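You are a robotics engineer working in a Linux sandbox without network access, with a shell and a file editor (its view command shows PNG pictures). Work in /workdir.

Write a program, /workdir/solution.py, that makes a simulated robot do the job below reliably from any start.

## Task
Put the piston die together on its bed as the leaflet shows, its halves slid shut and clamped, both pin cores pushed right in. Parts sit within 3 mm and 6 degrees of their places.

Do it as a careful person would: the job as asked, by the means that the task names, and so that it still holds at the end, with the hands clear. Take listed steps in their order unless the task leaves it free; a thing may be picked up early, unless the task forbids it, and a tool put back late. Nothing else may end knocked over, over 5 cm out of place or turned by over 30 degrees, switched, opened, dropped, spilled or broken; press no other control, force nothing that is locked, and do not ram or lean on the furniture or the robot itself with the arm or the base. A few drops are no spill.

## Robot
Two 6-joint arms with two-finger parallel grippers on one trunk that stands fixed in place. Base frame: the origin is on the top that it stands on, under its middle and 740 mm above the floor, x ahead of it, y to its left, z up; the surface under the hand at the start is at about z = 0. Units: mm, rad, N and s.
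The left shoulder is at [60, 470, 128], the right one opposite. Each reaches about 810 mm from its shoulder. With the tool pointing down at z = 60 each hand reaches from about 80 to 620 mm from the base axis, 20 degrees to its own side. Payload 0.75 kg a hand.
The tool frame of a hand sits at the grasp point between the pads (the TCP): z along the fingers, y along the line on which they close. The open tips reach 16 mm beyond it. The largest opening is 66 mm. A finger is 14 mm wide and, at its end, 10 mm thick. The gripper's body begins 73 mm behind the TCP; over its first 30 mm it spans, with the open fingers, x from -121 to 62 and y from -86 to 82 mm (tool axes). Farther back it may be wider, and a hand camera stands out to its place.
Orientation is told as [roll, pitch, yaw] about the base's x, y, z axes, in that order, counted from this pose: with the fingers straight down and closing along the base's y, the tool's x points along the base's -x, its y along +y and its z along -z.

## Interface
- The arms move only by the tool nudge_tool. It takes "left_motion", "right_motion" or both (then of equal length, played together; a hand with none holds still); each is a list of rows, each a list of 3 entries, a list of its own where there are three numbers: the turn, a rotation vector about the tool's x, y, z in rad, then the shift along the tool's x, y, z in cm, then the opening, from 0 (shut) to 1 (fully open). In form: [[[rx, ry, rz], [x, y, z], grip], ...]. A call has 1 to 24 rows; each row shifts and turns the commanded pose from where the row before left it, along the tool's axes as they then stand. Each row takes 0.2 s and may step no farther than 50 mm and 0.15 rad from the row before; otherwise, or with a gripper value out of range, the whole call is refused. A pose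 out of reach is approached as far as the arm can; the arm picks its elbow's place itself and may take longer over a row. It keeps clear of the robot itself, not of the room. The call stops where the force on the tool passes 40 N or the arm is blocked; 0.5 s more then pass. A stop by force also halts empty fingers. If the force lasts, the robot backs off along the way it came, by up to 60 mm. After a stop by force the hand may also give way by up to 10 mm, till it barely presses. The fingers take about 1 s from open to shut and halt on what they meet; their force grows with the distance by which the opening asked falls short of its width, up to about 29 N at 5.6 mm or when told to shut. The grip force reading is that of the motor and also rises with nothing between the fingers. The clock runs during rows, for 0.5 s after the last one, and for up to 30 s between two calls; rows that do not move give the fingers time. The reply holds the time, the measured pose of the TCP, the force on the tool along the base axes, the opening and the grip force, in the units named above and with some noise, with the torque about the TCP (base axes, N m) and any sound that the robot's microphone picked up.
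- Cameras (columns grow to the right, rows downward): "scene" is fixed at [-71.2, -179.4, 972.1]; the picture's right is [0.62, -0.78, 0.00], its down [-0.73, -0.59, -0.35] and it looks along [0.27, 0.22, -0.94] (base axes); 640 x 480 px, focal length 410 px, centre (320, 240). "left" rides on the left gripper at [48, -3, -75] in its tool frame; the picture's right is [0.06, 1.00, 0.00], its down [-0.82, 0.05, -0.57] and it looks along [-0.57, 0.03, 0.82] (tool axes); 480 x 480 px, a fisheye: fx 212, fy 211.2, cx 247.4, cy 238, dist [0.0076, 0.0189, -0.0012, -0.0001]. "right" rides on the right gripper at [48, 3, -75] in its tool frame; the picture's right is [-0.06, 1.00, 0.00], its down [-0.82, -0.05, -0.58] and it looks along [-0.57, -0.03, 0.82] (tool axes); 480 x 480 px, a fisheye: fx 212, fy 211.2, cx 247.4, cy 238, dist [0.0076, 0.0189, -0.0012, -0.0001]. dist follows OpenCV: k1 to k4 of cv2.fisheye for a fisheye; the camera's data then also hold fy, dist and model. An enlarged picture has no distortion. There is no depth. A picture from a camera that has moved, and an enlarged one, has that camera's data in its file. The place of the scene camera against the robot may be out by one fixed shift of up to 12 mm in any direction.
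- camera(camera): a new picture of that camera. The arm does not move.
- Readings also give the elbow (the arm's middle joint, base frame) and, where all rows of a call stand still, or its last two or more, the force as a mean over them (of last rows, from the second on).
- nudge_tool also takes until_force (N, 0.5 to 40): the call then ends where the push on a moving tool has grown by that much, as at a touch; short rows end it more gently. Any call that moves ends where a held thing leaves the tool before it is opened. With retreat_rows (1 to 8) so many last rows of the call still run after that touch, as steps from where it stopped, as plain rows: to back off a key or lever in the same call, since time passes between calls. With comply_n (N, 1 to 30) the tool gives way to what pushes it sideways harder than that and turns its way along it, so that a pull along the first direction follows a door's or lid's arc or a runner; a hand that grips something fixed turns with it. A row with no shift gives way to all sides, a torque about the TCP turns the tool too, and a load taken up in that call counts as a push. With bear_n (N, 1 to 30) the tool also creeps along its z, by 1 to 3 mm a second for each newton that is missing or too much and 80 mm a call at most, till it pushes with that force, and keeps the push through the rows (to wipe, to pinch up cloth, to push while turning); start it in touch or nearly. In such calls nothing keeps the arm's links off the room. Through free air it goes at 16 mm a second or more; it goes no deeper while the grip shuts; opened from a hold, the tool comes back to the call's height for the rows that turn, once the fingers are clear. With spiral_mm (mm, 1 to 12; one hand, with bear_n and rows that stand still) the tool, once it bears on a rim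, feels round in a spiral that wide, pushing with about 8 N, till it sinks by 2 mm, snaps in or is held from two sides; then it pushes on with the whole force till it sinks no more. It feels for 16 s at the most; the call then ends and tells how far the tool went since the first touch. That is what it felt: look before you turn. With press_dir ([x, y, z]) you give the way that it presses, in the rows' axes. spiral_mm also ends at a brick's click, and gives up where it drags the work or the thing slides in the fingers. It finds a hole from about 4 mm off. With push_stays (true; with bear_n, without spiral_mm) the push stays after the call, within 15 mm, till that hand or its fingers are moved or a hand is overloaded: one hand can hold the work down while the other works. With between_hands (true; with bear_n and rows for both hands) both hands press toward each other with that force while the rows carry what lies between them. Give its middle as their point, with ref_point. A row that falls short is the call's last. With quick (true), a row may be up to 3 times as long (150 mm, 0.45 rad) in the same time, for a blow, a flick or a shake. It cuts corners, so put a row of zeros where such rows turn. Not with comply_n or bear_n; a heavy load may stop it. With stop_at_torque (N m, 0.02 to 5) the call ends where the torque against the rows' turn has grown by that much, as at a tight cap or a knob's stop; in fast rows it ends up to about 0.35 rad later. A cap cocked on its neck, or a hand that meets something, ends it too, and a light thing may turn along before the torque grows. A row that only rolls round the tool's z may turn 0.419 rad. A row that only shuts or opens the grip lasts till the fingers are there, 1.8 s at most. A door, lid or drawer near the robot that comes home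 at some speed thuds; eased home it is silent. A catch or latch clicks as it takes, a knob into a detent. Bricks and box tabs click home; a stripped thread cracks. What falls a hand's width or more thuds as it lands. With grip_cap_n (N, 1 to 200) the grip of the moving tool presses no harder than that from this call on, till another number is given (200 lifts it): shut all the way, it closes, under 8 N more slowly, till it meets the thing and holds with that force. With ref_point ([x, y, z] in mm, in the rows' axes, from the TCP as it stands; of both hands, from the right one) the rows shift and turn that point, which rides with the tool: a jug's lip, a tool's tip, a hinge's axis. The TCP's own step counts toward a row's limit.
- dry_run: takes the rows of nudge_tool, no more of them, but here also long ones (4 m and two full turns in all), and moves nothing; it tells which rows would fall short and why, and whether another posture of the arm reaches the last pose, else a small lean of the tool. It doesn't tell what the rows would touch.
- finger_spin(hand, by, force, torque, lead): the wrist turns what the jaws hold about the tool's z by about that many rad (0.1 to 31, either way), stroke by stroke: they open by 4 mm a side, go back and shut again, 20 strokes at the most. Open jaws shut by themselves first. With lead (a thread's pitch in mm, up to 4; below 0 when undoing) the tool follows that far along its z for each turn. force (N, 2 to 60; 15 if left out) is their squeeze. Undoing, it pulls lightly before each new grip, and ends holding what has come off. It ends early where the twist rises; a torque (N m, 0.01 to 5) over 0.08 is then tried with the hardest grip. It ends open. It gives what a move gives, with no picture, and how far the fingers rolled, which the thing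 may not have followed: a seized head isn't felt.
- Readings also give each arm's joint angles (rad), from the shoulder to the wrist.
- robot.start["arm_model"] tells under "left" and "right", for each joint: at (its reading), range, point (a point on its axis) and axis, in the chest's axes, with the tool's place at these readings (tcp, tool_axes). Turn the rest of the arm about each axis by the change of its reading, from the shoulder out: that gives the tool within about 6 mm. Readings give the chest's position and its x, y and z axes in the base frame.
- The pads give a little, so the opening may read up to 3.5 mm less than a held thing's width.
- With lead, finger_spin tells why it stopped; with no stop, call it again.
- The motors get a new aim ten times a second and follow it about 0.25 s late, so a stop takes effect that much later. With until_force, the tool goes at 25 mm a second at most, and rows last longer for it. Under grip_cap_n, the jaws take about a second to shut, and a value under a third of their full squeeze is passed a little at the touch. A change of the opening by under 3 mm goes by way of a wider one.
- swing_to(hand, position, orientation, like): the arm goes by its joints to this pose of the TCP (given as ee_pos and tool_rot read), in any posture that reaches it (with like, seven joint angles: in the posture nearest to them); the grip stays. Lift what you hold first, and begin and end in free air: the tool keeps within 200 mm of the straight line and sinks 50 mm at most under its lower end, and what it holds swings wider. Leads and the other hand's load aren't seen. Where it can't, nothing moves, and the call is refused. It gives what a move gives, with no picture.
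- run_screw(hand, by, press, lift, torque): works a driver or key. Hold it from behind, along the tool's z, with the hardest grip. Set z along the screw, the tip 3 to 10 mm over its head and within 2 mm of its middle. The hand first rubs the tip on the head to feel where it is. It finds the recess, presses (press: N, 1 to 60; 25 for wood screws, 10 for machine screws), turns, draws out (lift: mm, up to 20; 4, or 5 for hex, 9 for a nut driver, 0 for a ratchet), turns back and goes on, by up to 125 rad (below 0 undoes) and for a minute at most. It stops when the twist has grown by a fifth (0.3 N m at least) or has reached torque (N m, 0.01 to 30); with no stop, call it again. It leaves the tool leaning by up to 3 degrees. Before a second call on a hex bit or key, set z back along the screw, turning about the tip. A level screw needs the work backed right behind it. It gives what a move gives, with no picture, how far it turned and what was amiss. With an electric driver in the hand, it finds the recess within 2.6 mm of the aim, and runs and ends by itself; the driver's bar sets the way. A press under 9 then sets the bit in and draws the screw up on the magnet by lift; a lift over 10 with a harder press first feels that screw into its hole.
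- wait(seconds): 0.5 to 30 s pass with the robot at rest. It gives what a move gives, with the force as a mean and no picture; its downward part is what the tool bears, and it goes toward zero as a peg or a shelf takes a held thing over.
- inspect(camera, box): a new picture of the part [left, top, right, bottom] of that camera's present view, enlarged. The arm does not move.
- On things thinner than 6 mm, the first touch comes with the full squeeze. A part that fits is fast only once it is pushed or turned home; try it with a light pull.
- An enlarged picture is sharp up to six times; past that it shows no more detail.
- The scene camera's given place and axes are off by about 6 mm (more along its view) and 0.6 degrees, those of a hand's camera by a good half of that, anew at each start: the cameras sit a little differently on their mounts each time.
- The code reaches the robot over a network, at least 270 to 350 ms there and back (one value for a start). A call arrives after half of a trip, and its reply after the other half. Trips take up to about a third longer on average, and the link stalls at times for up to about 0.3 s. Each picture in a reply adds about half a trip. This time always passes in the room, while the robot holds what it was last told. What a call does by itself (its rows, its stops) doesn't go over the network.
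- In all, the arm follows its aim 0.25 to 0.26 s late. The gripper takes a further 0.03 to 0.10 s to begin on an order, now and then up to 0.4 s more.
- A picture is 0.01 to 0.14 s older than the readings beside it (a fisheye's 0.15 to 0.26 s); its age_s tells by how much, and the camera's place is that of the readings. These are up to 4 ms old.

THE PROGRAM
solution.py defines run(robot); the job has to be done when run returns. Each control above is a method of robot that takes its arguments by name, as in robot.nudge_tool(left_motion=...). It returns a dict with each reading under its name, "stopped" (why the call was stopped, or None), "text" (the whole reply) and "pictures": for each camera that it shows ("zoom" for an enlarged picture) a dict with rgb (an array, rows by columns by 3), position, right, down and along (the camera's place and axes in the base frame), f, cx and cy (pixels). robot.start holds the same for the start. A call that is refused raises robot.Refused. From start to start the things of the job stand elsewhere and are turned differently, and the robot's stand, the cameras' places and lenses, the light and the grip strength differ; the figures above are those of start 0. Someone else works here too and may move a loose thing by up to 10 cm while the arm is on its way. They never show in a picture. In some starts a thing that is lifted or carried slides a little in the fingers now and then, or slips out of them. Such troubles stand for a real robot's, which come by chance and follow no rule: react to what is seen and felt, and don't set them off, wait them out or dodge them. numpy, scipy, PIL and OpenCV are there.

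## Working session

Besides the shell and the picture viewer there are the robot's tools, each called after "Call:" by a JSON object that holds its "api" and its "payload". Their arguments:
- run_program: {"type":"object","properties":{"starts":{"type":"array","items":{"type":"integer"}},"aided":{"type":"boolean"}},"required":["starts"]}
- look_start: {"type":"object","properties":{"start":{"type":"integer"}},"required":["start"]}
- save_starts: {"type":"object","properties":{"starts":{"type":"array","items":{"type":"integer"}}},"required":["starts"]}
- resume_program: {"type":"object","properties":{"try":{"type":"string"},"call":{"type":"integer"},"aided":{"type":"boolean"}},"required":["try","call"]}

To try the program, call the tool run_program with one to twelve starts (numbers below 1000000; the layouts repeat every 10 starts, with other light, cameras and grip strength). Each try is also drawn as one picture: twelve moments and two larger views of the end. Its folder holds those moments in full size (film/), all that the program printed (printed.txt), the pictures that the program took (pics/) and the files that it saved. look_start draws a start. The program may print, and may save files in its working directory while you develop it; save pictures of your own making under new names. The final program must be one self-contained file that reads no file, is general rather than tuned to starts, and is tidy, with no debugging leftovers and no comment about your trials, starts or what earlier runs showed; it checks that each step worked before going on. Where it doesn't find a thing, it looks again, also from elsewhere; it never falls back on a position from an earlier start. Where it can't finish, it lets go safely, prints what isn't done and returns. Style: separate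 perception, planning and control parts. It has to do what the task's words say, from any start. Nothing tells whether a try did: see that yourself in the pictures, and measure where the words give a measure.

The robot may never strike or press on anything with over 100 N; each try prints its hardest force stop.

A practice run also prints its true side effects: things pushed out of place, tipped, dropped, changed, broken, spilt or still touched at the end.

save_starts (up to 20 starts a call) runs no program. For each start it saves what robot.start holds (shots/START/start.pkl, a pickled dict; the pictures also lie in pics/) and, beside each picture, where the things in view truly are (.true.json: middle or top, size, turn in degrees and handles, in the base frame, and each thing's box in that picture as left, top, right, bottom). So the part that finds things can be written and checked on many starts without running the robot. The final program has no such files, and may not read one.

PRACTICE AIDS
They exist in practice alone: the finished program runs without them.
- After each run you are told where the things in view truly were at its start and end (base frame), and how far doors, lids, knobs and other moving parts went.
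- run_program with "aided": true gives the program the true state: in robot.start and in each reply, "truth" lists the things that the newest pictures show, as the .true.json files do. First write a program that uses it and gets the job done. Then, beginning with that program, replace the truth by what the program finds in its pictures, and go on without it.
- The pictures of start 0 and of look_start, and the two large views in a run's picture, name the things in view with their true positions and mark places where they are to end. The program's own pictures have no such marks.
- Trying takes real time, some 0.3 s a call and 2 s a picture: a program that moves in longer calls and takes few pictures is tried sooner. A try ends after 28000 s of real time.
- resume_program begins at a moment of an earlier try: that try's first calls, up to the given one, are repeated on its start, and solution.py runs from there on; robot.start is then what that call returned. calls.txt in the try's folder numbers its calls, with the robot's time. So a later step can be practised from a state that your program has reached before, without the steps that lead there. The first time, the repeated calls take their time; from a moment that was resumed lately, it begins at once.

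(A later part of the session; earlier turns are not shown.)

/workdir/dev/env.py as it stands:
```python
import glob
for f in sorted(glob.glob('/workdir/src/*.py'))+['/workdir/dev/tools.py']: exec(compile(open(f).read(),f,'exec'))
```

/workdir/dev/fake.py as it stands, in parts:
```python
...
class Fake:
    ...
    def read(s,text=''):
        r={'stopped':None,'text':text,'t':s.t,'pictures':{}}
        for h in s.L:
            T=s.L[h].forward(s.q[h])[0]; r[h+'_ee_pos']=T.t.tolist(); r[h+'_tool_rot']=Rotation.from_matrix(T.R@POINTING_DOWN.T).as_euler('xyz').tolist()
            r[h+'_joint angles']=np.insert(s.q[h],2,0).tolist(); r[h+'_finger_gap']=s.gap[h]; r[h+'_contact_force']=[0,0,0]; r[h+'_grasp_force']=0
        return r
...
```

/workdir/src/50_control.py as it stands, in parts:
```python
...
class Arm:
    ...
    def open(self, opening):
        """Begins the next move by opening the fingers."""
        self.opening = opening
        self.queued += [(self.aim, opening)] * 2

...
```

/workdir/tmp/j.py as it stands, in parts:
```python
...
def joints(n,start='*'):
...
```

```bash
cd /workdir && cat > tmp/j2.py <<'P'
exec(open('/workdir/tmp/j.py').read().split("if __name__")[0])
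np.set_printoptions(precision=1,suppress=True,linewidth=220,formatter={'float':lambda x:'%6.1f'%x})
d=glob.glob("/workdir/runs/025*")[0]; L=pickle.load(open(d+'/log.pkl','rb'))
for o in joints(25):
    i=o['i']
    if 72<=i<=82 or 94<=i<=103 or 403<=i<=415:
        raw=np.array(L[i][2][o['h']+'_joint angles'])[[0,1,3,4,5,6]]
        rows=L[i][1][o['h']+'_motion']
        print(i,o['h'][0],'dq',np.clip(o['dq']*1000,-999,999)[[1,2,4]],'lead',(o['lead']*1000)[[1,2,4]],'raw-ik',((raw-o['q'])*1000)[[1,2,4]],'cart',(o['J']@o['lead'])[:3],'F',o['F'],'T',np.array(L[i][2][o['h']+'_wrist_torque'])*100,'dt %.1f'%(L[i][2]['t']-L[i-1][2].get('t',0)),len(rows))
print(L[77][2]['text']); print(L[77][1])
P
python tmp/j2.py
```

```text
72 l dq [ 477.1 -703.8  234.3] lead [ -12.9   -2.7    0.6] raw-ik [  -1.8    4.3   -1.5] cart [   1.4   -0.0    7.5] F [  -1.4    2.6   -0.8] T [  -8.0   -6.0    1.0] dt 4.9 20
75 l dq [  -1.5   28.1  -27.0] lead [ -11.4   -5.4    3.0] raw-ik [  -0.3   -0.9    0.6] cart [   1.8   -0.2    7.5] F [   0.8   -2.0    0.7] T [  11.0   10.0   -2.0] dt 214.9 5
77 l dq [   2.8   17.7  -20.4] lead [ -14.2   11.7  -15.1] raw-ik [  -0.1    0.5   -1.0] cart [   0.7   -0.3    3.8] F [   0.4   -1.2    1.3] T [  14.0    7.0   -1.0] dt 218.3 7
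78 l dq [   1.7    2.5   -2.3] lead [ -15.8    6.8  -11.0] raw-ik [   0.3   -0.0    1.3] cart [   1.0   -0.6    6.1] F [  -0.4    1.4   -0.1] T [   5.0    3.0    2.0] dt 2.0 5
79 l dq [   0.3   12.2  -14.5] lead [ -16.1   -2.9   -0.1] raw-ik [  -0.0   -0.3    1.8] cart [   0.9   -0.9    9.2] F [   1.1   -2.3    0.1] T [  16.0    0.0    1.0] dt 2.0 5
80 l dq [   0.5   28.5  -34.0] lead [ -10.3   -4.2    0.5] raw-ik [  -0.5    1.3    0.8] cart [   1.0   -1.0    6.6] F [   0.8   -2.0    1.1] T [  12.0    5.0    1.0] dt 2.3 7
81 l dq [   7.3   -0.2   -3.7] lead [ -12.9    9.4  -13.8] raw-ik [  -0.8    1.4   -0.5] cart [   1.0   -0.5    3.9] F [  -0.1    0.3    3.6] T [  15.0    5.0    1.0] dt 2.1 6
82 l dq [ -19.5  -78.1   98.6] lead [ -36.4  -16.7    3.7] raw-ik [  -0.3    0.5   -0.1] cart [   1.7   -2.8   23.7] F [  -0.0   -0.5   -2.7] T [ -13.0   -9.0    0.0] dt 3.3 11
94 l dq [   0.1    1.1   -1.0] lead [  -8.1   -2.6   -2.2] raw-ik [   0.6    1.4   -0.6] cart [   0.6   -1.1    4.6] F [  -0.2   -0.7    0.8] T [  14.0    2.0    3.0] dt 1.3 1
97 l dq [  10.8   10.7  -21.8] lead [ -10.0    7.6  -11.3] raw-ik [  -0.2    1.6   -0.8] cart [   1.3   -0.3    2.6] F [   0.3   -1.1    1.1] T [  10.0    3.0    0.0] dt 263.5 6
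99 l dq [   4.8   26.6  -31.4] lead [  -8.6    1.9   -6.2] raw-ik [  -0.0   -1.0    0.7] cart [   1.3   -0.8    3.6] F [   0.3   -1.1    0.9] T [  17.0    9.0    0.0] dt 266.9 7
100 l dq [   5.0    8.7  -12.6] lead [ -10.2    1.7   -5.6] raw-ik [   1.0    1.3    1.3] cart [   1.1   -0.8    4.4] F [   0.1   -1.1    1.1] T [   5.0    3.0   -3.0] dt 2.0 5
101 l dq [  10.7   19.6  -30.3] lead [ -11.0    3.3   -6.5] raw-ik [   0.3    0.7   -0.4] cart [   1.0   -0.7    4.3] F [   0.0   -1.0    0.9] T [  15.0    3.0   -1.0] dt 2.3 7
102 l dq [  -1.7    6.4  -10.7] lead [  -3.8    7.3  -11.7] raw-ik [   0.1   -0.7    0.3] cart [   0.9   -0.3   -0.3] F [  -0.5    0.7   13.5] T [  35.0    4.0    3.0] dt 1.9 5
103 l dq [ -26.6  -58.8   86.4] lead [ -33.2  -16.3    4.6] raw-ik [   0.6    1.1   -1.0] cart [   0.0   -3.8   20.7] F [   0.2   -0.0   -2.8] T [ -15.0    0.0   -1.0] dt 3.4 11
403 r dq [   1.3   -0.8    1.4] lead [  -9.8    0.8  -14.4] raw-ik [  -0.4    1.4   -1.2] cart [   2.4    2.0    4.6] F [  -0.2   -0.1   -1.9] T [ -10.0    8.0    1.0] dt 1.5 3
406 r dq [   0.1   20.1  -24.0] lead [  -9.9   -0.9  -12.6] raw-ik [  -0.5    0.3   -1.2] cart [   2.8    2.0    5.2] F [   0.1    0.6   -1.9] T [ -13.0    2.0    1.0] dt 977.7 5
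408 r dq [  -0.2   12.8  -11.7] lead [  -9.6   -7.2   -7.1] raw-ik [   0.8   -1.5   -0.5] cart [   0.8    3.1    7.0] F [   0.6    1.1   -1.8] T [  -7.0    0.0    1.0] dt 980.9 4
410 r dq [   1.6   -0.9   -0.0] lead [ -11.3   -6.3  -13.6] raw-ik [  -0.8    1.4   -0.5] cart [   1.4    4.1    7.5] F [  -0.3   -1.0   -2.6] T [ -10.0    2.0    2.0] dt 983.9 4
412 r dq [  -0.1   17.3  -24.2] lead [ -11.1   -2.6  -11.7] raw-ik [   1.3   -1.0    1.8] cart [   1.1    2.9    6.3] F [   0.2    0.9   -1.8] T [  -9.0    8.0   -1.0] dt 987.2 5
413 r dq [   1.6   33.5  -39.1] lead [ -12.7   -3.4  -13.0] raw-ik [  -0.3    0.5   -1.2] cart [   1.8    3.3    7.3] F [   0.4    1.5   -2.1] T [  -6.0    7.0    0.0] dt 2.3 7
414 r dq [   0.3   12.1  -18.2] lead [  -4.4    1.7  -18.4] raw-ik [  -0.6    0.4   -1.0] cart [   1.8    2.9    1.8] F [   0.2    0.5    5.3] T [ -40.0   17.0    0.0] dt 2.2 6
415 r dq [ -27.9  -80.0   94.7] lead [ -31.6   -9.6   -4.3] raw-ik [   1.3   -1.6    0.3] cart [   2.7    1.9   18.6] F [   0.5    1.4   -2.2] T [   8.0   -7.0    1.0] dt 3.3 11
t: 218.3
left_ee_pos: [261.4, -4.9, 105.4]
left_tool_rot: [0.009, 0.005, -1.551]
left_contact_force: [-0.1, -1.2, 1.2]
left_mean force: [0.38, -1.23, 1.27]
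left_wrist_torque: [0.14, 0.07, -0.01]
left_finger_gap: 15.2
left_grasp_force: 32.9
left_joint angles: [1.175, 0.6, 0.0, 1.094, -0.01, 1.449, -0.377]
left_elbow: [145.6, 266.0, 339.9]
right_ee_pos: [258.6, -399.5, 227.0]
right_tool_rot: [0.026, -0.012, 0.026]
right_contact_force: [-0.4, 0.3, -0.2]
right_mean force: [0.49, 0.32, 0.08]
right_wrist_torque: [0.01, -0.02, -0.02]
right_finger_gap: 66.2
right_grasp_force: 0.1
right_joint angles: [0.321, -0.504, 0.0, 2.051, 0.021, 1.576, 0.293]
right_elbow: [-26.9, -501.1, 419.7]
left joints allow a turn about the tool's z of: [2.618, -3.316]
chest position: [-0.1, 0.1, 127.9]
chest axes: [[1.0, 0.0, 0.0], [0.0, 1.0, 0.0], [0.0, 0.0, 1.0]]
{'left_motion': [[[-0.0003937965620217646, -0.00105642052179702, 0.00617030326549747], [0.004841574763002043, -0.006157863309744016, 0.2830722156879375], 0.0], [[0.0034286458880960127, -0.0022199239239877122, 0.0009804913886828517], [-0.01872814822920397, -0.08214283840953271, 0.2534054739197444], 0.0], [[-0.00031958189720461815, -0.0008348970148819996, 0.0014283183230015778], [0.01102720323353914, -0.007003346724104631, 0.2495685774626068], 0.0], [[0.0007526351964530485, -0.0013547062333578626, 0.0012771727575360211], [0.0028121418599035054, -0.02932899707790284, 0.2494321792646673], 0.0], [[0.0, 0.0, 3.469446951953615e-18], [0.0, 0.0, 0.0], 0.0], [[0.0, 0.0, 0.0], [0.0, 0.0, 0.0], 0.0], [[0.0, 0.0, 0.0], [0.0, 0.0, 0.0], 0.0]]}
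```

```bash
cd /workdir; ls; cat build.sh; wc -l src/*.py dev/*.py; cat dev/opts.py
```

```text
build.sh
dev
pics
runs
shots
solution.py
src
start0
tmp
#!/bin/bash
# build.sh [dev files...] : concatenates src into solution.py, then any dev tail
cd /workdir; : > solution.py
for f in src/*.py; do cat $f >> solution.py; printf '\n\n' >> solution.py; done
for f in "$@"; do cat $f >> solution.py; done
python - <<'P'
s=open('/workdir/solution.py').read().rstrip()+'\n'; open('/workdir/solution.py','w').write(s); compile(s,'solution.py','exec')
P
   239 src/10_geometry.py
   179 src/20_models.py
   122 src/25_kin.py
   288 src/30_vision.py
   228 src/35_find.py
   192 src/40_eye.py
   211 src/45_plan.py
   169 src/50_control.py
   280 src/60_skills.py
   169 src/70_job.py
    71 dev/ba.py
    54 dev/base.py
     2 dev/env.py
    15 dev/exp1.py
    12 dev/exp2.py
    27 dev/exp3.py
    28 dev/exp4.py
    56 dev/fake.py
    23 dev/log.py
    99 dev/models0.py
     1 dev/opts.py
    52 dev/reperceive.py
    17 dev/replay.py
    22 dev/show.py
    21 dev/smoke.py
    33 dev/survey1.py
    17 dev/survey2.py
   110 dev/tools.py
    69 dev/trace.py
    20 dev/truth.py
  2826 total
SKIP=(0,1,2,8); GO_ON=True; ATTEMPTS=1
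```

```bash
cd /workdir; cat src/10_geometry.py src/20_models.py src/25_kin.py
```

```text
import copy
import itertools
import math

import cv2
import numpy as np
from scipy.spatial.transform import Rotation


# =============================================================================================
# Geometry
# =============================================================================================

def turn(vector):
    return Rotation.from_rotvec(vector).as_matrix()


def turn_vector(matrix):
    return Rotation.from_matrix(matrix).as_rotvec()


def about_x(degrees):
    return turn([math.radians(degrees), 0.0, 0.0])


def about_y(degrees):
    return turn([0.0, math.radians(degrees), 0.0])


def about_z(degrees):
    return turn([0.0, 0.0, math.radians(degrees)])


def lever(arm):
    """How a step (shift, turn) of a body moves its point that lies so far from its origin."""
    return np.block([[np.eye(3), np.cross(arm, np.eye(3))], [np.zeros((3, 3)), np.eye(3)]])


def unit(vector):
    return vector / (np.linalg.norm(vector, axis=-1, keepdims=True) + 1e-12)


def square(matrix):
    """The turn nearest to a matrix of rounded axes."""
    left, _, right = np.linalg.svd(matrix)
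    return left @ right


def wrap(degrees, period=360.0):
    return (degrees + period / 2) % period - period / 2


class Pose:
    """A rigid placement: turn R, then shift t (mm)."""

    def __init__(self, t=(0, 0, 0), R=None):
        self.t = np.array(t, float)
        self.R = np.eye(3) if R is None else np.array(R, float)

    def __matmul__(self, other):
        return Pose(self.R @ other.t + self.t, self.R @ other.R)

    def __call__(self, points):
        return np.asarray(points, float) @ self.R.T + self.t

    @property
    def inverse(self):
        return Pose(-self.R.T @ self.t, self.R.T)

    @property
    def yaw(self):
        return math.degrees(math.atan2(self.R[1, 0] - self.R[0, 1], self.R[0, 0] + self.R[1, 1]))

    @property
    def tilt(self):
        return math.degrees(math.acos(np.clip(self.R[2, 2], -1, 1)))

    def shifted(self, by):
        return Pose(self.t + by, self.R)

    def stepped(self, step):
        """Shifted by step[:3] and turned about its own origin by step[3:], in the parent's axes."""
        return Pose(self.t + step[:3], turn(step[3:]) @ self.R)

    def minus(self, other):
        """The step that leads from the other pose to this one."""
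        return np.r_[self.t - other.t, turn_vector(self.R @ other.R.T)]

    def toward(self, other, share):
        return self.stepped(other.minus(self) * share)


UP = np.array([0.0, 0.0, 1.0])
MIRROR = Pose(R=np.diag([1.0, -1.0, 1.0]))


def placed(x=0.0, y=0.0, z=0.0, yaw=0.0):
    return Pose([x, y, z], about_z(yaw))


class Mesh:
    """A solid's flat faces. A face is (loops, material); its first loop runs anticlockwise seen
    from outside, and further loops are holes and run the other way."""

    def __init__(self, faces):
        index, points, fans, starts, normals, offsets, sides = {}, [], [], [], [], [], {}
        self.materials = np.array([material for _, material in faces])
        for number, (loops, _) in enumerate(faces):
            outer = np.asarray(loops[0], float)
            normal = unit(np.cross(outer - outer[0], np.roll(outer, -1, 0) - outer[0]).sum(0))
            normals.append(normal)
            offsets.append(normal @ outer.mean(0))
            starts.append(len(fans))
            for loop in loops:
                ids = []
                for point in loop:
                    ids.append(index.setdefault(tuple(np.round(point, 4) + 0.0), len(points)))
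                    if ids[-1] == len(points):
                        points.append(point)
                fans += [(ids[0], a, b) for a, b in zip(ids[1:], ids[2:])]
                for a, b in zip(ids, ids[1:] + ids[:1]):
                    sides.setdefault((min(a, b), max(a, b)), []).append(number)
        self.points = np.array(points, float)
        self.fans = np.array(fans)
        self.fan_face = np.repeat(np.arange(len(faces)), np.diff(starts + [len(fans)]))
        self.normals, self.offsets = np.array(normals), np.array(offsets)
        pairs = [(key, owners[i:i + 2]) for key, owners in sides.items()
                 for i in range(0, len(owners) - 1, 2)]
        self.edges = np.array([key for key, _ in pairs])
        self.edge_faces = np.array([owners for _, owners in pairs])
        bend = (self.normals[self.edge_faces[:, 0]] * self.normals[self.edge_faces[:, 1]]).sum(1)
        self.sharp = bend < math.cos(math.radians(32))
        self.low, self.high = self.points.min(0), self.points.max(0)
        self.centre = (self.low + self.high) / 2
        self.radius = np.linalg.norm(self.points - self.centre, axis=1).max()

    def cast(self, eye, rays):
        """Distance to the first face along each unit ray from the eye, and that face's number."""
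        depth, face = np.full(len(rays), np.inf), np.zeros(len(rays), int)
        away = self.centre - eye
        along = rays @ away
        near = np.flatnonzero(away @ away - along * np.abs(along) < self.radius ** 2
                              if away @ away > self.radius ** 2 else np.ones(len(rays), bool))
        height = self.normals @ eye - self.offsets
        keep = height[self.fan_face] > 1e-6
        if not len(near) or not keep.any():
            return depth, face
        a, b, c = (self.points[self.fans[keep, k]] - eye for k in range(3))
        walls = np.stack([np.cross(a, b), np.cross(b, c), np.cross(c, a)])
        sign = np.sign((walls[0] * c).sum(1))
        walls = (walls * sign[:, None]).astype(np.float32)
        faces, first = np.unique(self.fan_face[keep], return_index=True)
        for chunk in np.array_split(near, len(near) // 2000 + 1):
            d = rays[chunk].astype(np.float32).T
            inside = (walls[0] @ d >= 0) & (walls[1] @ d >= 0) & (walls[2] @ d >= 0)
            hit = np.add.reduceat(inside * sign[:, None].astype(np.int8), first, axis=0) != 0
            which, ray = np.nonzero(hit)
            slope = (self.normals[faces[which]] * rays[chunk[ray]]).sum(1)
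            distance = height[faces[which]] / np.maximum(-slope, 1e-9)
            order = np.argsort(-distance)
            depth[chunk[ray[order]]] = distance[order]
            face[chunk[ray[order]]] = faces[which[order]]
        return depth, face

    def surface(self, spacing):
        """Points all over the outside, about so far apart, and the material at each."""
        points, materials = [], []
        for axis in range(3):
            across = [k for k in range(3) if k != axis]
            steps = [np.arange(self.low[k] - 2.7, self.high[k] + 3, spacing) for k in across]
            targets = np.tile(self.centre, (len(steps[0]) * len(steps[1]), 1))
            targets[:, across] = np.stack(np.meshgrid(*steps), -1).reshape(-1, 2)
            for side in (-1, 1):
                eye = self.centre + side * 40 * self.radius * np.eye(3)[axis]
                rays = unit(targets - eye)
                depth, face = self.cast(eye, rays)
                met = np.isfinite(depth)
                points.append(eye + rays[met] * depth[met, None])
                materials.append(self.materials[face[met]])
        return np.concatenate(points), np.concatenate(materials)


def rectangle(x0, x1, y0, y1):
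    return np.array([[x0, y0], [x1, y0], [x1, y1], [x0, y1]], float)


def oblong(half_x, half_y, x=0.0, y=0.0):
    return rectangle(x - half_x, x + half_x, y - half_y, y + half_y)


def arc(radius, start, end, count, x=0.0, y=0.0):
    angles = np.radians(np.linspace(start, end, count))
    return np.c_[x + radius * np.cos(angles), y + radius * np.sin(angles)]


def circle(radius, x=0.0, y=0.0, count=24):
    return arc(radius, 0, 360, count + 1, x, y)[:-1]


def at_height(outline, z):
    return np.c_[outline, np.full(len(outline), float(z))]


def walls_between(rings, material):
    count = len(rings[0])
    return [([[low[i], low[(i + 1) % count], high[(i + 1) % count], high[i]]], material)
            for low, high in zip(rings, rings[1:]) for i in range(count)]


def solid(levels, material, holes=()):
    """Faces of a body whose anticlockwise outline passes through the levels (outline, z) from
    the bottom up. Each hole lists its levels from the top down."""
    rings = [at_height(*level) for level in levels]
    faces = walls_between(rings, material)
    top, bottom = [rings[-1]], [rings[0][::-1]]
    for hole in holes:
        inner = [at_height(*level) for level in hole]
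        faces += walls_between(inner, material)
        top.append(inner[0][::-1])
        if hole[-1][1] > levels[0][1]:
            faces.append(([inner[-1]], material))
        else:
            bottom.append(inner[-1])
    return faces + [(top, material), (bottom, material)]


def prism(outline, z0, z1, material, holes=()):
    return solid([(outline, z0), (outline, z1)], material, holes)


def turned(profile, material, bore=(), count=24, x=0.0, y=0.0):
    """A body of revolution: (radius, z) of the outside going up and of the bore going down."""
    outside, inside = ([(circle(r, x, y, count), z) for r, z in p] for p in (profile, bore))
    return solid(outside, material, [inside] if inside else [])


def moved(faces, pose):
    order = 1 if np.linalg.det(pose.R) > 0 else -1
    return [([pose(loop)[::order] for loop in loops], material) for loops, material in faces]
# =============================================================================================
# Models: the shapes of the die's parts, of their racks and of the gripper (mm)
# =============================================================================================

TABLE, DARK, STEEL, BRASS, IRON, CREAM, RUST, RED, BLUE, PINK, CLAY, WHITE, BLACK = range(13)

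BED_TOP, DISC_TOP, HALF_HEIGHT = 21.7, 26.7, 47.8
LYING = about_x(-90)


def bolts(xs, ys, low, high):
    return [face for x in xs for y in ys
            for face in turned([(5.0, low), (5.0, high)], STEEL, count=12, x=x, y=y)]


def sockets(apart, top, bottom):
    sizes = (13.05, 5.15), (9.9, 4.35, 0, apart), (9.9, 4.35, 0, -apart)
    return [[(oblong(*size), top), (oblong(*size), bottom)] for size in sizes]


def bed_faces():
    """The origin lies on the table under the die's axis; the halves slide along y."""
    return (prism(rectangle(-115, 90, -98.05, 98.05), 0, 10, DARK)
            + prism(rectangle(-90, 64.05, -98.05, 98.05), 10, BED_TOP, DARK)
            + prism(rectangle(-77.45, -69.65, -96.1, 96.1), BED_TOP, 29.85, BRASS)
            + prism(rectangle(44, 51.55, -96.1, 96.1), BED_TOP, 29.85, BRASS)
            + prism(circle(23.5, count=28), BED_TOP, DISC_TOP, STEEL,
                    sockets(12.75, DISC_TOP, BED_TOP + 0.5))
            + bolts((-104.1, 79.3), (-87.3, 87.3), 10, 11))


def rack_faces(plate, bolt, block=None, holes=()):
    faces = prism(oblong(*plate), 0, 2.2, DARK) + bolts((-bolt[0], bolt[0]), (-bolt[1], bolt[1]), 2.2, 3.9)
    return faces + (prism(oblong(*block[:2]), 2.2, block[2], DARK, holes) if block else [])


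def band(radius, y0, y1, count=4):
    """The outline of a disc's slice between two chords."""
    a0, a1 = np.degrees(np.arcsin([y0 / radius, y1 / radius]))
    return np.r_[arc(radius, a0, a1, count), arc(radius, 180 - a1, 180 - a0, count)]


def tenon(half_x, half_y, y=0.0):
    shaft = oblong(half_x, half_y, 0, y)
    return solid([(oblong(half_x - 1.6, half_y - 1.6, 0, y), -15), (shaft, -12.3), (shaft, 0)], STEEL)


def side_core_faces():
    """The origin lies on the die's axis, level with the shoulder above the tenon."""
    body, top = band(19, 6.25, 17.3, 5), band(16.6, 6.25, 15.5, 5)
    return solid([(body, 0), (body, 27.6), (top, 31.3)], CREAM) + tenon(9.4, 3.9, 12.75)


def wedge_faces():
    body, top = band(19.1, -5.9, 5.9, 3), band(16.75, -5.9, 5.9, 3)
    return solid([(body, 0), (body, 27.8), (top, 31.2)], RUST) + tenon(12.6, 4.7)


def half_faces():
    """The left half. The origin lies at its foot on the die's axis, with y out of the joint."""
    def outline(bore, sprue):
        return np.r_[[[40, 0], [40, 36.05], [-12, 36.05], [-30.15, 16.9], [-66.2, 16.9], [-66.2, 0]],
                     arc(sprue, 180, 0, 9, -50), arc(bore, 180, 0, 13)]

    dowel_hole = [(circle(5.35, 29, 26, 14), z) for z in (HALF_HEIGHT, 39.0)]
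    faces = prism(outline(24.1, 4.9), 0, 38.2, IRON) + solid(
        [(outline(26.65, 12.4), 38.2), (outline(26.65, 12.4), HALF_HEIGHT - 0.8),
         (outline(26.7, 13.7), HALF_HEIGHT)], IRON, [dowel_hole])
    for x0, x1 in ((-88.2, -66.2), (40, 62.2)):
        tab, top = rectangle(x0, x1, 0, 8), rectangle(x0, x1, 0, 6)
        faces += solid([(tab, 26.2), (tab, 44), (top, 45.95)], IRON)
    boss = turned([(11.4, 36.1), (11.4, 44)], IRON, [(8, 44), (8, 37)], 20)
    return faces + moved(boss, Pose([0, 0, 20.3], LYING))


def clamp_faces():
    faces = prism(oblong(7.95, 14.9), 18.8, 32.9, RED)
    foot, leg = rectangle(-7.95, 7.95, 10.6, 14.9), rectangle(-7.95, 7.95, 8.4, 14.9)
    for yaw in (0, 180):
        faces += moved(solid([(foot, 0), (leg, 3.8), (leg, 18.8)], RED), placed(yaw=yaw))
    return faces


def pin_faces():
    """The origin lies where the shank leaves the head, with z toward the head."""
    return (turned([(4.6, -25.8), (5.7, -24.7), (5.7, 0)], STEEL, count=20)
            + turned([(10.8, 0.3), (10.8, 17), (10, 17.8)], BRASS))


def crown_faces():
    outline = np.r_[arc(31.05, 92, 268, 15), arc(10.3, -92, 0, 6, 29, -26), arc(10.3, 0, 92, 6, 29, 26)]
    holes = [[(circle(6.0, 29, y, 14), z) for z in (9.6, 0)] for y in (-26, 26)]
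    return prism(outline, 0, 9.6, BLUE, holes) + turned(
        [(18.85, 9.6), (18.85, 23.3)], BLUE,
        [(14, 23.3), (13.5, 22.4), (13.5, 9.8), (8.4, 9.8), (8.4, 9.65)], 28)


def finger_faces():
    """In the tool's axes, with y counted from half of the opening."""
    root = np.array([[-24.8, 6.63], [20.3, 6.63], [19.9, 31.8], [-19.9, 31.8]])
    return solid([(root, -45), (rectangle(-1.0, 9.0, -0.3, 0.6), 16)], BLACK)


def leaflet_faces():
    """The origin lies at the middle of the card's foot; it leans away along x."""
    return moved(prism(rectangle(0, 2, -210, 210), 0, 304, CREAM), Pose(R=about_y(28)))


FINGER = Mesh(finger_faces())
KNUCKLE = Mesh(prism(rectangle(-28, 27, 7, 50), -85, -42, BLACK))
PALM = Mesh(prism(rectangle(-121, 8, -86, 86), -103, -71, BLACK))
FINGERTIPS = np.array([3.5, 0.0, 17.7])
PAD = FINGERTIPS - [0.0, 0.0, 2.5]
FULL_GAP = 66.0

SHAPES = {
    "leaflet": leaflet_faces(),
    "bed": bed_faces(),
    "core rack": rack_faces((32.1, 75.25), (24.1, 67.3), (17.85, 75.25, 19.5), sockets(52.1, 19.5, 11)),
    "pin rack": rack_faces((26.3, 32.4), (19.1, 25.1)),
    "dowel rack": rack_faces((52.4, 18.4), (44.2, 10.15), (37.1, 13.2, 13.4)),
    "side core": side_core_faces(),
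    "wedge core": wedge_faces(),
    "left half": half_faces(),
    "right half": moved(half_faces(), MIRROR),
    "clamp": clamp_faces(),
    "pin core": pin_faces(),
    "dowel": turned([(3.8, 0), (4.95, 1.2), (4.95, 28.3), (3.9, 29.6)], STEEL, count=20),
    "ring insert": turned([(26.05, 0), (26.05, 9.2)], BLACK, [(21.05, 9.2), (21.05, 0)], 32),
    "foam filter": turned([(11.8, 0), (11.8, 16.2)], PINK),
    "crown die": crown_faces(),
    "pouring cup": turned([(16.1, 0), (16.1, 18), (20.7, 32), (21.2, 39.8)], CLAY,
                          [(17.95, 39.8), (12, 2)], 28),
    "feeder sleeve": turned([(13.05, 0), (13.05, 35.4)], WHITE, [(8, 35.4), (8, 0)], 28),
}

# What each rack holds, and where.
SEATS = {
    "core rack": [("side core", placed(0, 39.35, 19.7)), ("side core", placed(0, -39.35, 19.7, 180)),
                  ("wedge core", placed(0, 0, 19.7))],
    "pin rack": [("pin core", Pose([0, 4, 14.8], LYING))],
    "dowel rack": [("dowel", placed(-24, 0, 3.8)), ("dowel", placed(24, 0, 3.8))],
}

# Each material's lightness, redness and yellowness against the table's, and how much they vary.
COLOURS = {
    TABLE: ((-0.08, 0.0, 0.0), (0.3, 0.05, 0.07)),
    DARK: ((-0.6, -0.10, -0.32), (0.5, 0.05, 0.07)),
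    STEEL: ((0.05, -0.11, -0.28), (0.5, 0.06, 0.08)),
    BRASS: ((-0.1, 0.05, 0.32), (0.6, 0.12, 0.18)),
    IRON: ((-0.6, -0.05, -0.20), (0.6, 0.05, 0.08)),
    CREAM: ((0.15, -0.07, -0.18), (0.45, 0.08, 0.06)),
    RUST: ((-0.4, 0.34, 0.03), (0.5, 0.09, 0.09)),
    RED: ((-0.45, 0.67, -0.15), (0.6, 0.22, 0.14)),
    BLUE: ((-0.6, -0.18, -0.45), (0.7, 0.06, 0.07)),
    PINK: ((0.0, 0.19, -0.22), (0.5, 0.07, 0.08)),
    CLAY: ((-0.65, 0.22, 0.15), (0.7, 0.10, 0.11)),
    WHITE: ((0.15, -0.09, -0.22), (0.4, 0.06, 0.07)),
    BLACK: ((-0.8, -0.06, -0.22), (0.35, 0.05, 0.10)),
}

# How many times a thing repeats itself in a turn about its z (0: it is round).
REPEATS = {"wedge core": 2, "clamp": 2, "dowel rack": 2, "core rack": 2, "pin core": 0, "dowel": 0,
           "ring insert": 0, "foam filter": 0, "pouring cup": 0, "feeder sleeve": 0}


class Kind:
    """A sort of thing: its mesh, and points all over it as it looks when it is sought."""

    def __init__(self, name):
        self.name, self.mesh, self.repeats = name, Mesh(SHAPES[name]), REPEATS.get(name, 1)
        self.spacing = max(1.6, self.mesh.radius / 38)
        self.points, self.materials = self.mesh.surface(self.spacing)
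        held = [face for part, seat in SEATS.get(name, []) for face in moved(SHAPES[part], seat)]
        self.whole = Mesh(SHAPES[name] + held) if held else self.mesh
        self.looks = self.whole.surface(self.spacing) if held else (self.points, self.materials)


KINDS = {name: Kind(name) for name in SHAPES}
# =============================================================================================
# Models: the arms
# =============================================================================================

POINTING_DOWN = np.diag([-1.0, 1.0, -1.0])


def read_tool(readings, hand):
    turned_by = Rotation.from_euler("xyz", readings[hand + "_tool_rot"]).as_matrix()
    return Pose(readings[hand + "_ee_pos"], turned_by @ POINTING_DOWN)


def read_camera(data):
    return Pose(data["position"], square(np.array([data["right"], data["down"], data["along"]]).T))


class Linkage:
    """An arm's six moving joints, in the base frame."""

    def __init__(self, start, hand):
        model = start["arm_model"][hand]
        chest = Pose(start["chest position"], square(np.array(start["chest axes"]).T))
        self.moving = [i for i, (low, high) in enumerate(model["range"]) if high > low]
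        self.home, self.range, points, axes = (
            np.array(model[key], float)[self.moving] for key in ("at", "range", "point", "axis"))
        self.points, self.axes = chest(points), unit(axes @ chest.R.T)
        self.tool = chest @ Pose(model["tcp"], square(np.array(model["tool_axes"]).T))

    def forward(self, angles):
        """The tool's pose, and the step it makes for a turn of each joint."""
        R, t, points, axes = np.eye(3), np.zeros(3), [], []
        for point, axis, own in zip(self.points, self.axes,
                                    turn(self.axes * (angles - self.home)[:, None])):
            points.append(R @ point + t)
            axes.append(R @ axis)
            R, t = R @ own, R @ (point - own @ point) + t
        tool = Pose(t, R) @ self.tool
        return tool, np.c_[np.cross(axes, tool.t - points), axes].T

    def inverse(self, pose, near):
        """The joint angles next to `near` that give the pose, or come nearest to it."""
        angles, weights = np.array(near, float), np.r_[1, 1, 1, 200, 200, 200]
        for _ in range(40):
            tool, jacobian = self.forward(angles)
            miss, jacobian = pose.minus(tool) * weights, jacobian * weights[:, None]
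            if np.abs(miss).max() < 0.005:
                break
            step = np.linalg.solve(jacobian.T @ jacobian + 4 * np.eye(6), jacobian.T @ miss)
            angles += step * min(1.0, 0.4 / np.abs(step).max())
        return angles


class Calibration:
    """Where an arm's tool and camera truly are for its readings. A Kalman filter follows the
    offsets of the joints, of the tool and of the base, and a rest that passes as the arm moves."""

    PASSING = np.r_[[0.7] * 3, [0.005] * 3]

    def __init__(self, start, hand):
        self.linkage = Linkage(start, hand)
        self.mount = read_tool(start, hand).inverse @ read_camera(start["pictures"][hand])
        self.fingers, self.anchored = Pose(), False
        self.state = np.zeros(24)
        self.covariance = np.diag(np.r_[0.02, 0.02, 0.02, 0.05, 0.05, 0.06, [4.0] * 3, [0.02] * 3,
                                        8.0, 8.0, 3.0, [0.005] * 3, self.PASSING] ** 2)

    def _flange(self, angles):
        joints, tool, base, passing = self.state.reshape(4, 6)
        bare, jacobian = self.linkage.forward(angles + joints)
        return (Pose().stepped(base) @ bare @ Pose().stepped(tool)).stepped(passing), jacobian

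    def tool(self, angles):
        return self._flange(angles)[0] @ self.fingers

    def angles_for(self, pose, near):
        joints, tool, base, passing = self.state.reshape(4, 6)
        bare = (Pose().stepped(base).inverse @ (pose @ self.fingers.inverse).stepped(-passing)
                @ Pose().stepped(tool).inverse)
        return self.linkage.inverse(bare, near + joints) - joints

    @property
    def base(self):
        return Pose().stepped(self.state[12:18])

    @property
    def camera_in_tool(self):
        return self.fingers.inverse @ self.mount

    def _camera(self, angles):
        flange, jacobian = self._flange(angles)
        camera = flange @ self.mount
        slopes = np.c_[jacobian, np.kron(np.eye(2), flange.R), lever(flange.t), np.eye(6)]
        return camera, lever(camera.t - flange.t) @ slopes

    def camera(self, angles):
        pose, slopes = self._camera(angles)
        placement = Placement(pose)
        placement.information = np.linalg.inv(slopes @ self.covariance @ slopes.T)
        return placement

    def learn(self, angles, camera):
        """Takes in a camera's placement that was fitted from this filter's own forecast."""
        _, slopes = self._camera(angles)
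        forecast = slopes @ self.covariance @ slopes.T
        gain = self.covariance @ slopes.T @ np.linalg.inv(forecast)
        for _ in range(3):
            self.state += gain @ camera.pose.minus(self._camera(angles)[0])
        self.covariance += gain @ (camera.covariance - forecast) @ gain.T

    def loosen_base(self, angles):
        """Allows for the bench's frame being taken from a first sight of the bed."""
        if not self.anchored:
            self.covariance[12:18, 12:18] += np.diag([10.0, 10.0, 0.0, 0.0, 0.0, 0.04]) ** 2
        self.anchored = True
        return self.camera(angles).information

    def travel(self, distance):
        kept = np.r_[np.ones(18), np.full(6, 0.85 * math.exp(-distance / 150))]
        drift = np.r_[np.full(6, 0.001 * distance / 300), np.zeros(12)]
        self.state *= kept
        self.covariance = (self.covariance * np.outer(kept, kept)
                           + np.diag(np.r_[drift ** 2, (1 - kept[18:] ** 2) * self.PASSING ** 2]))
```

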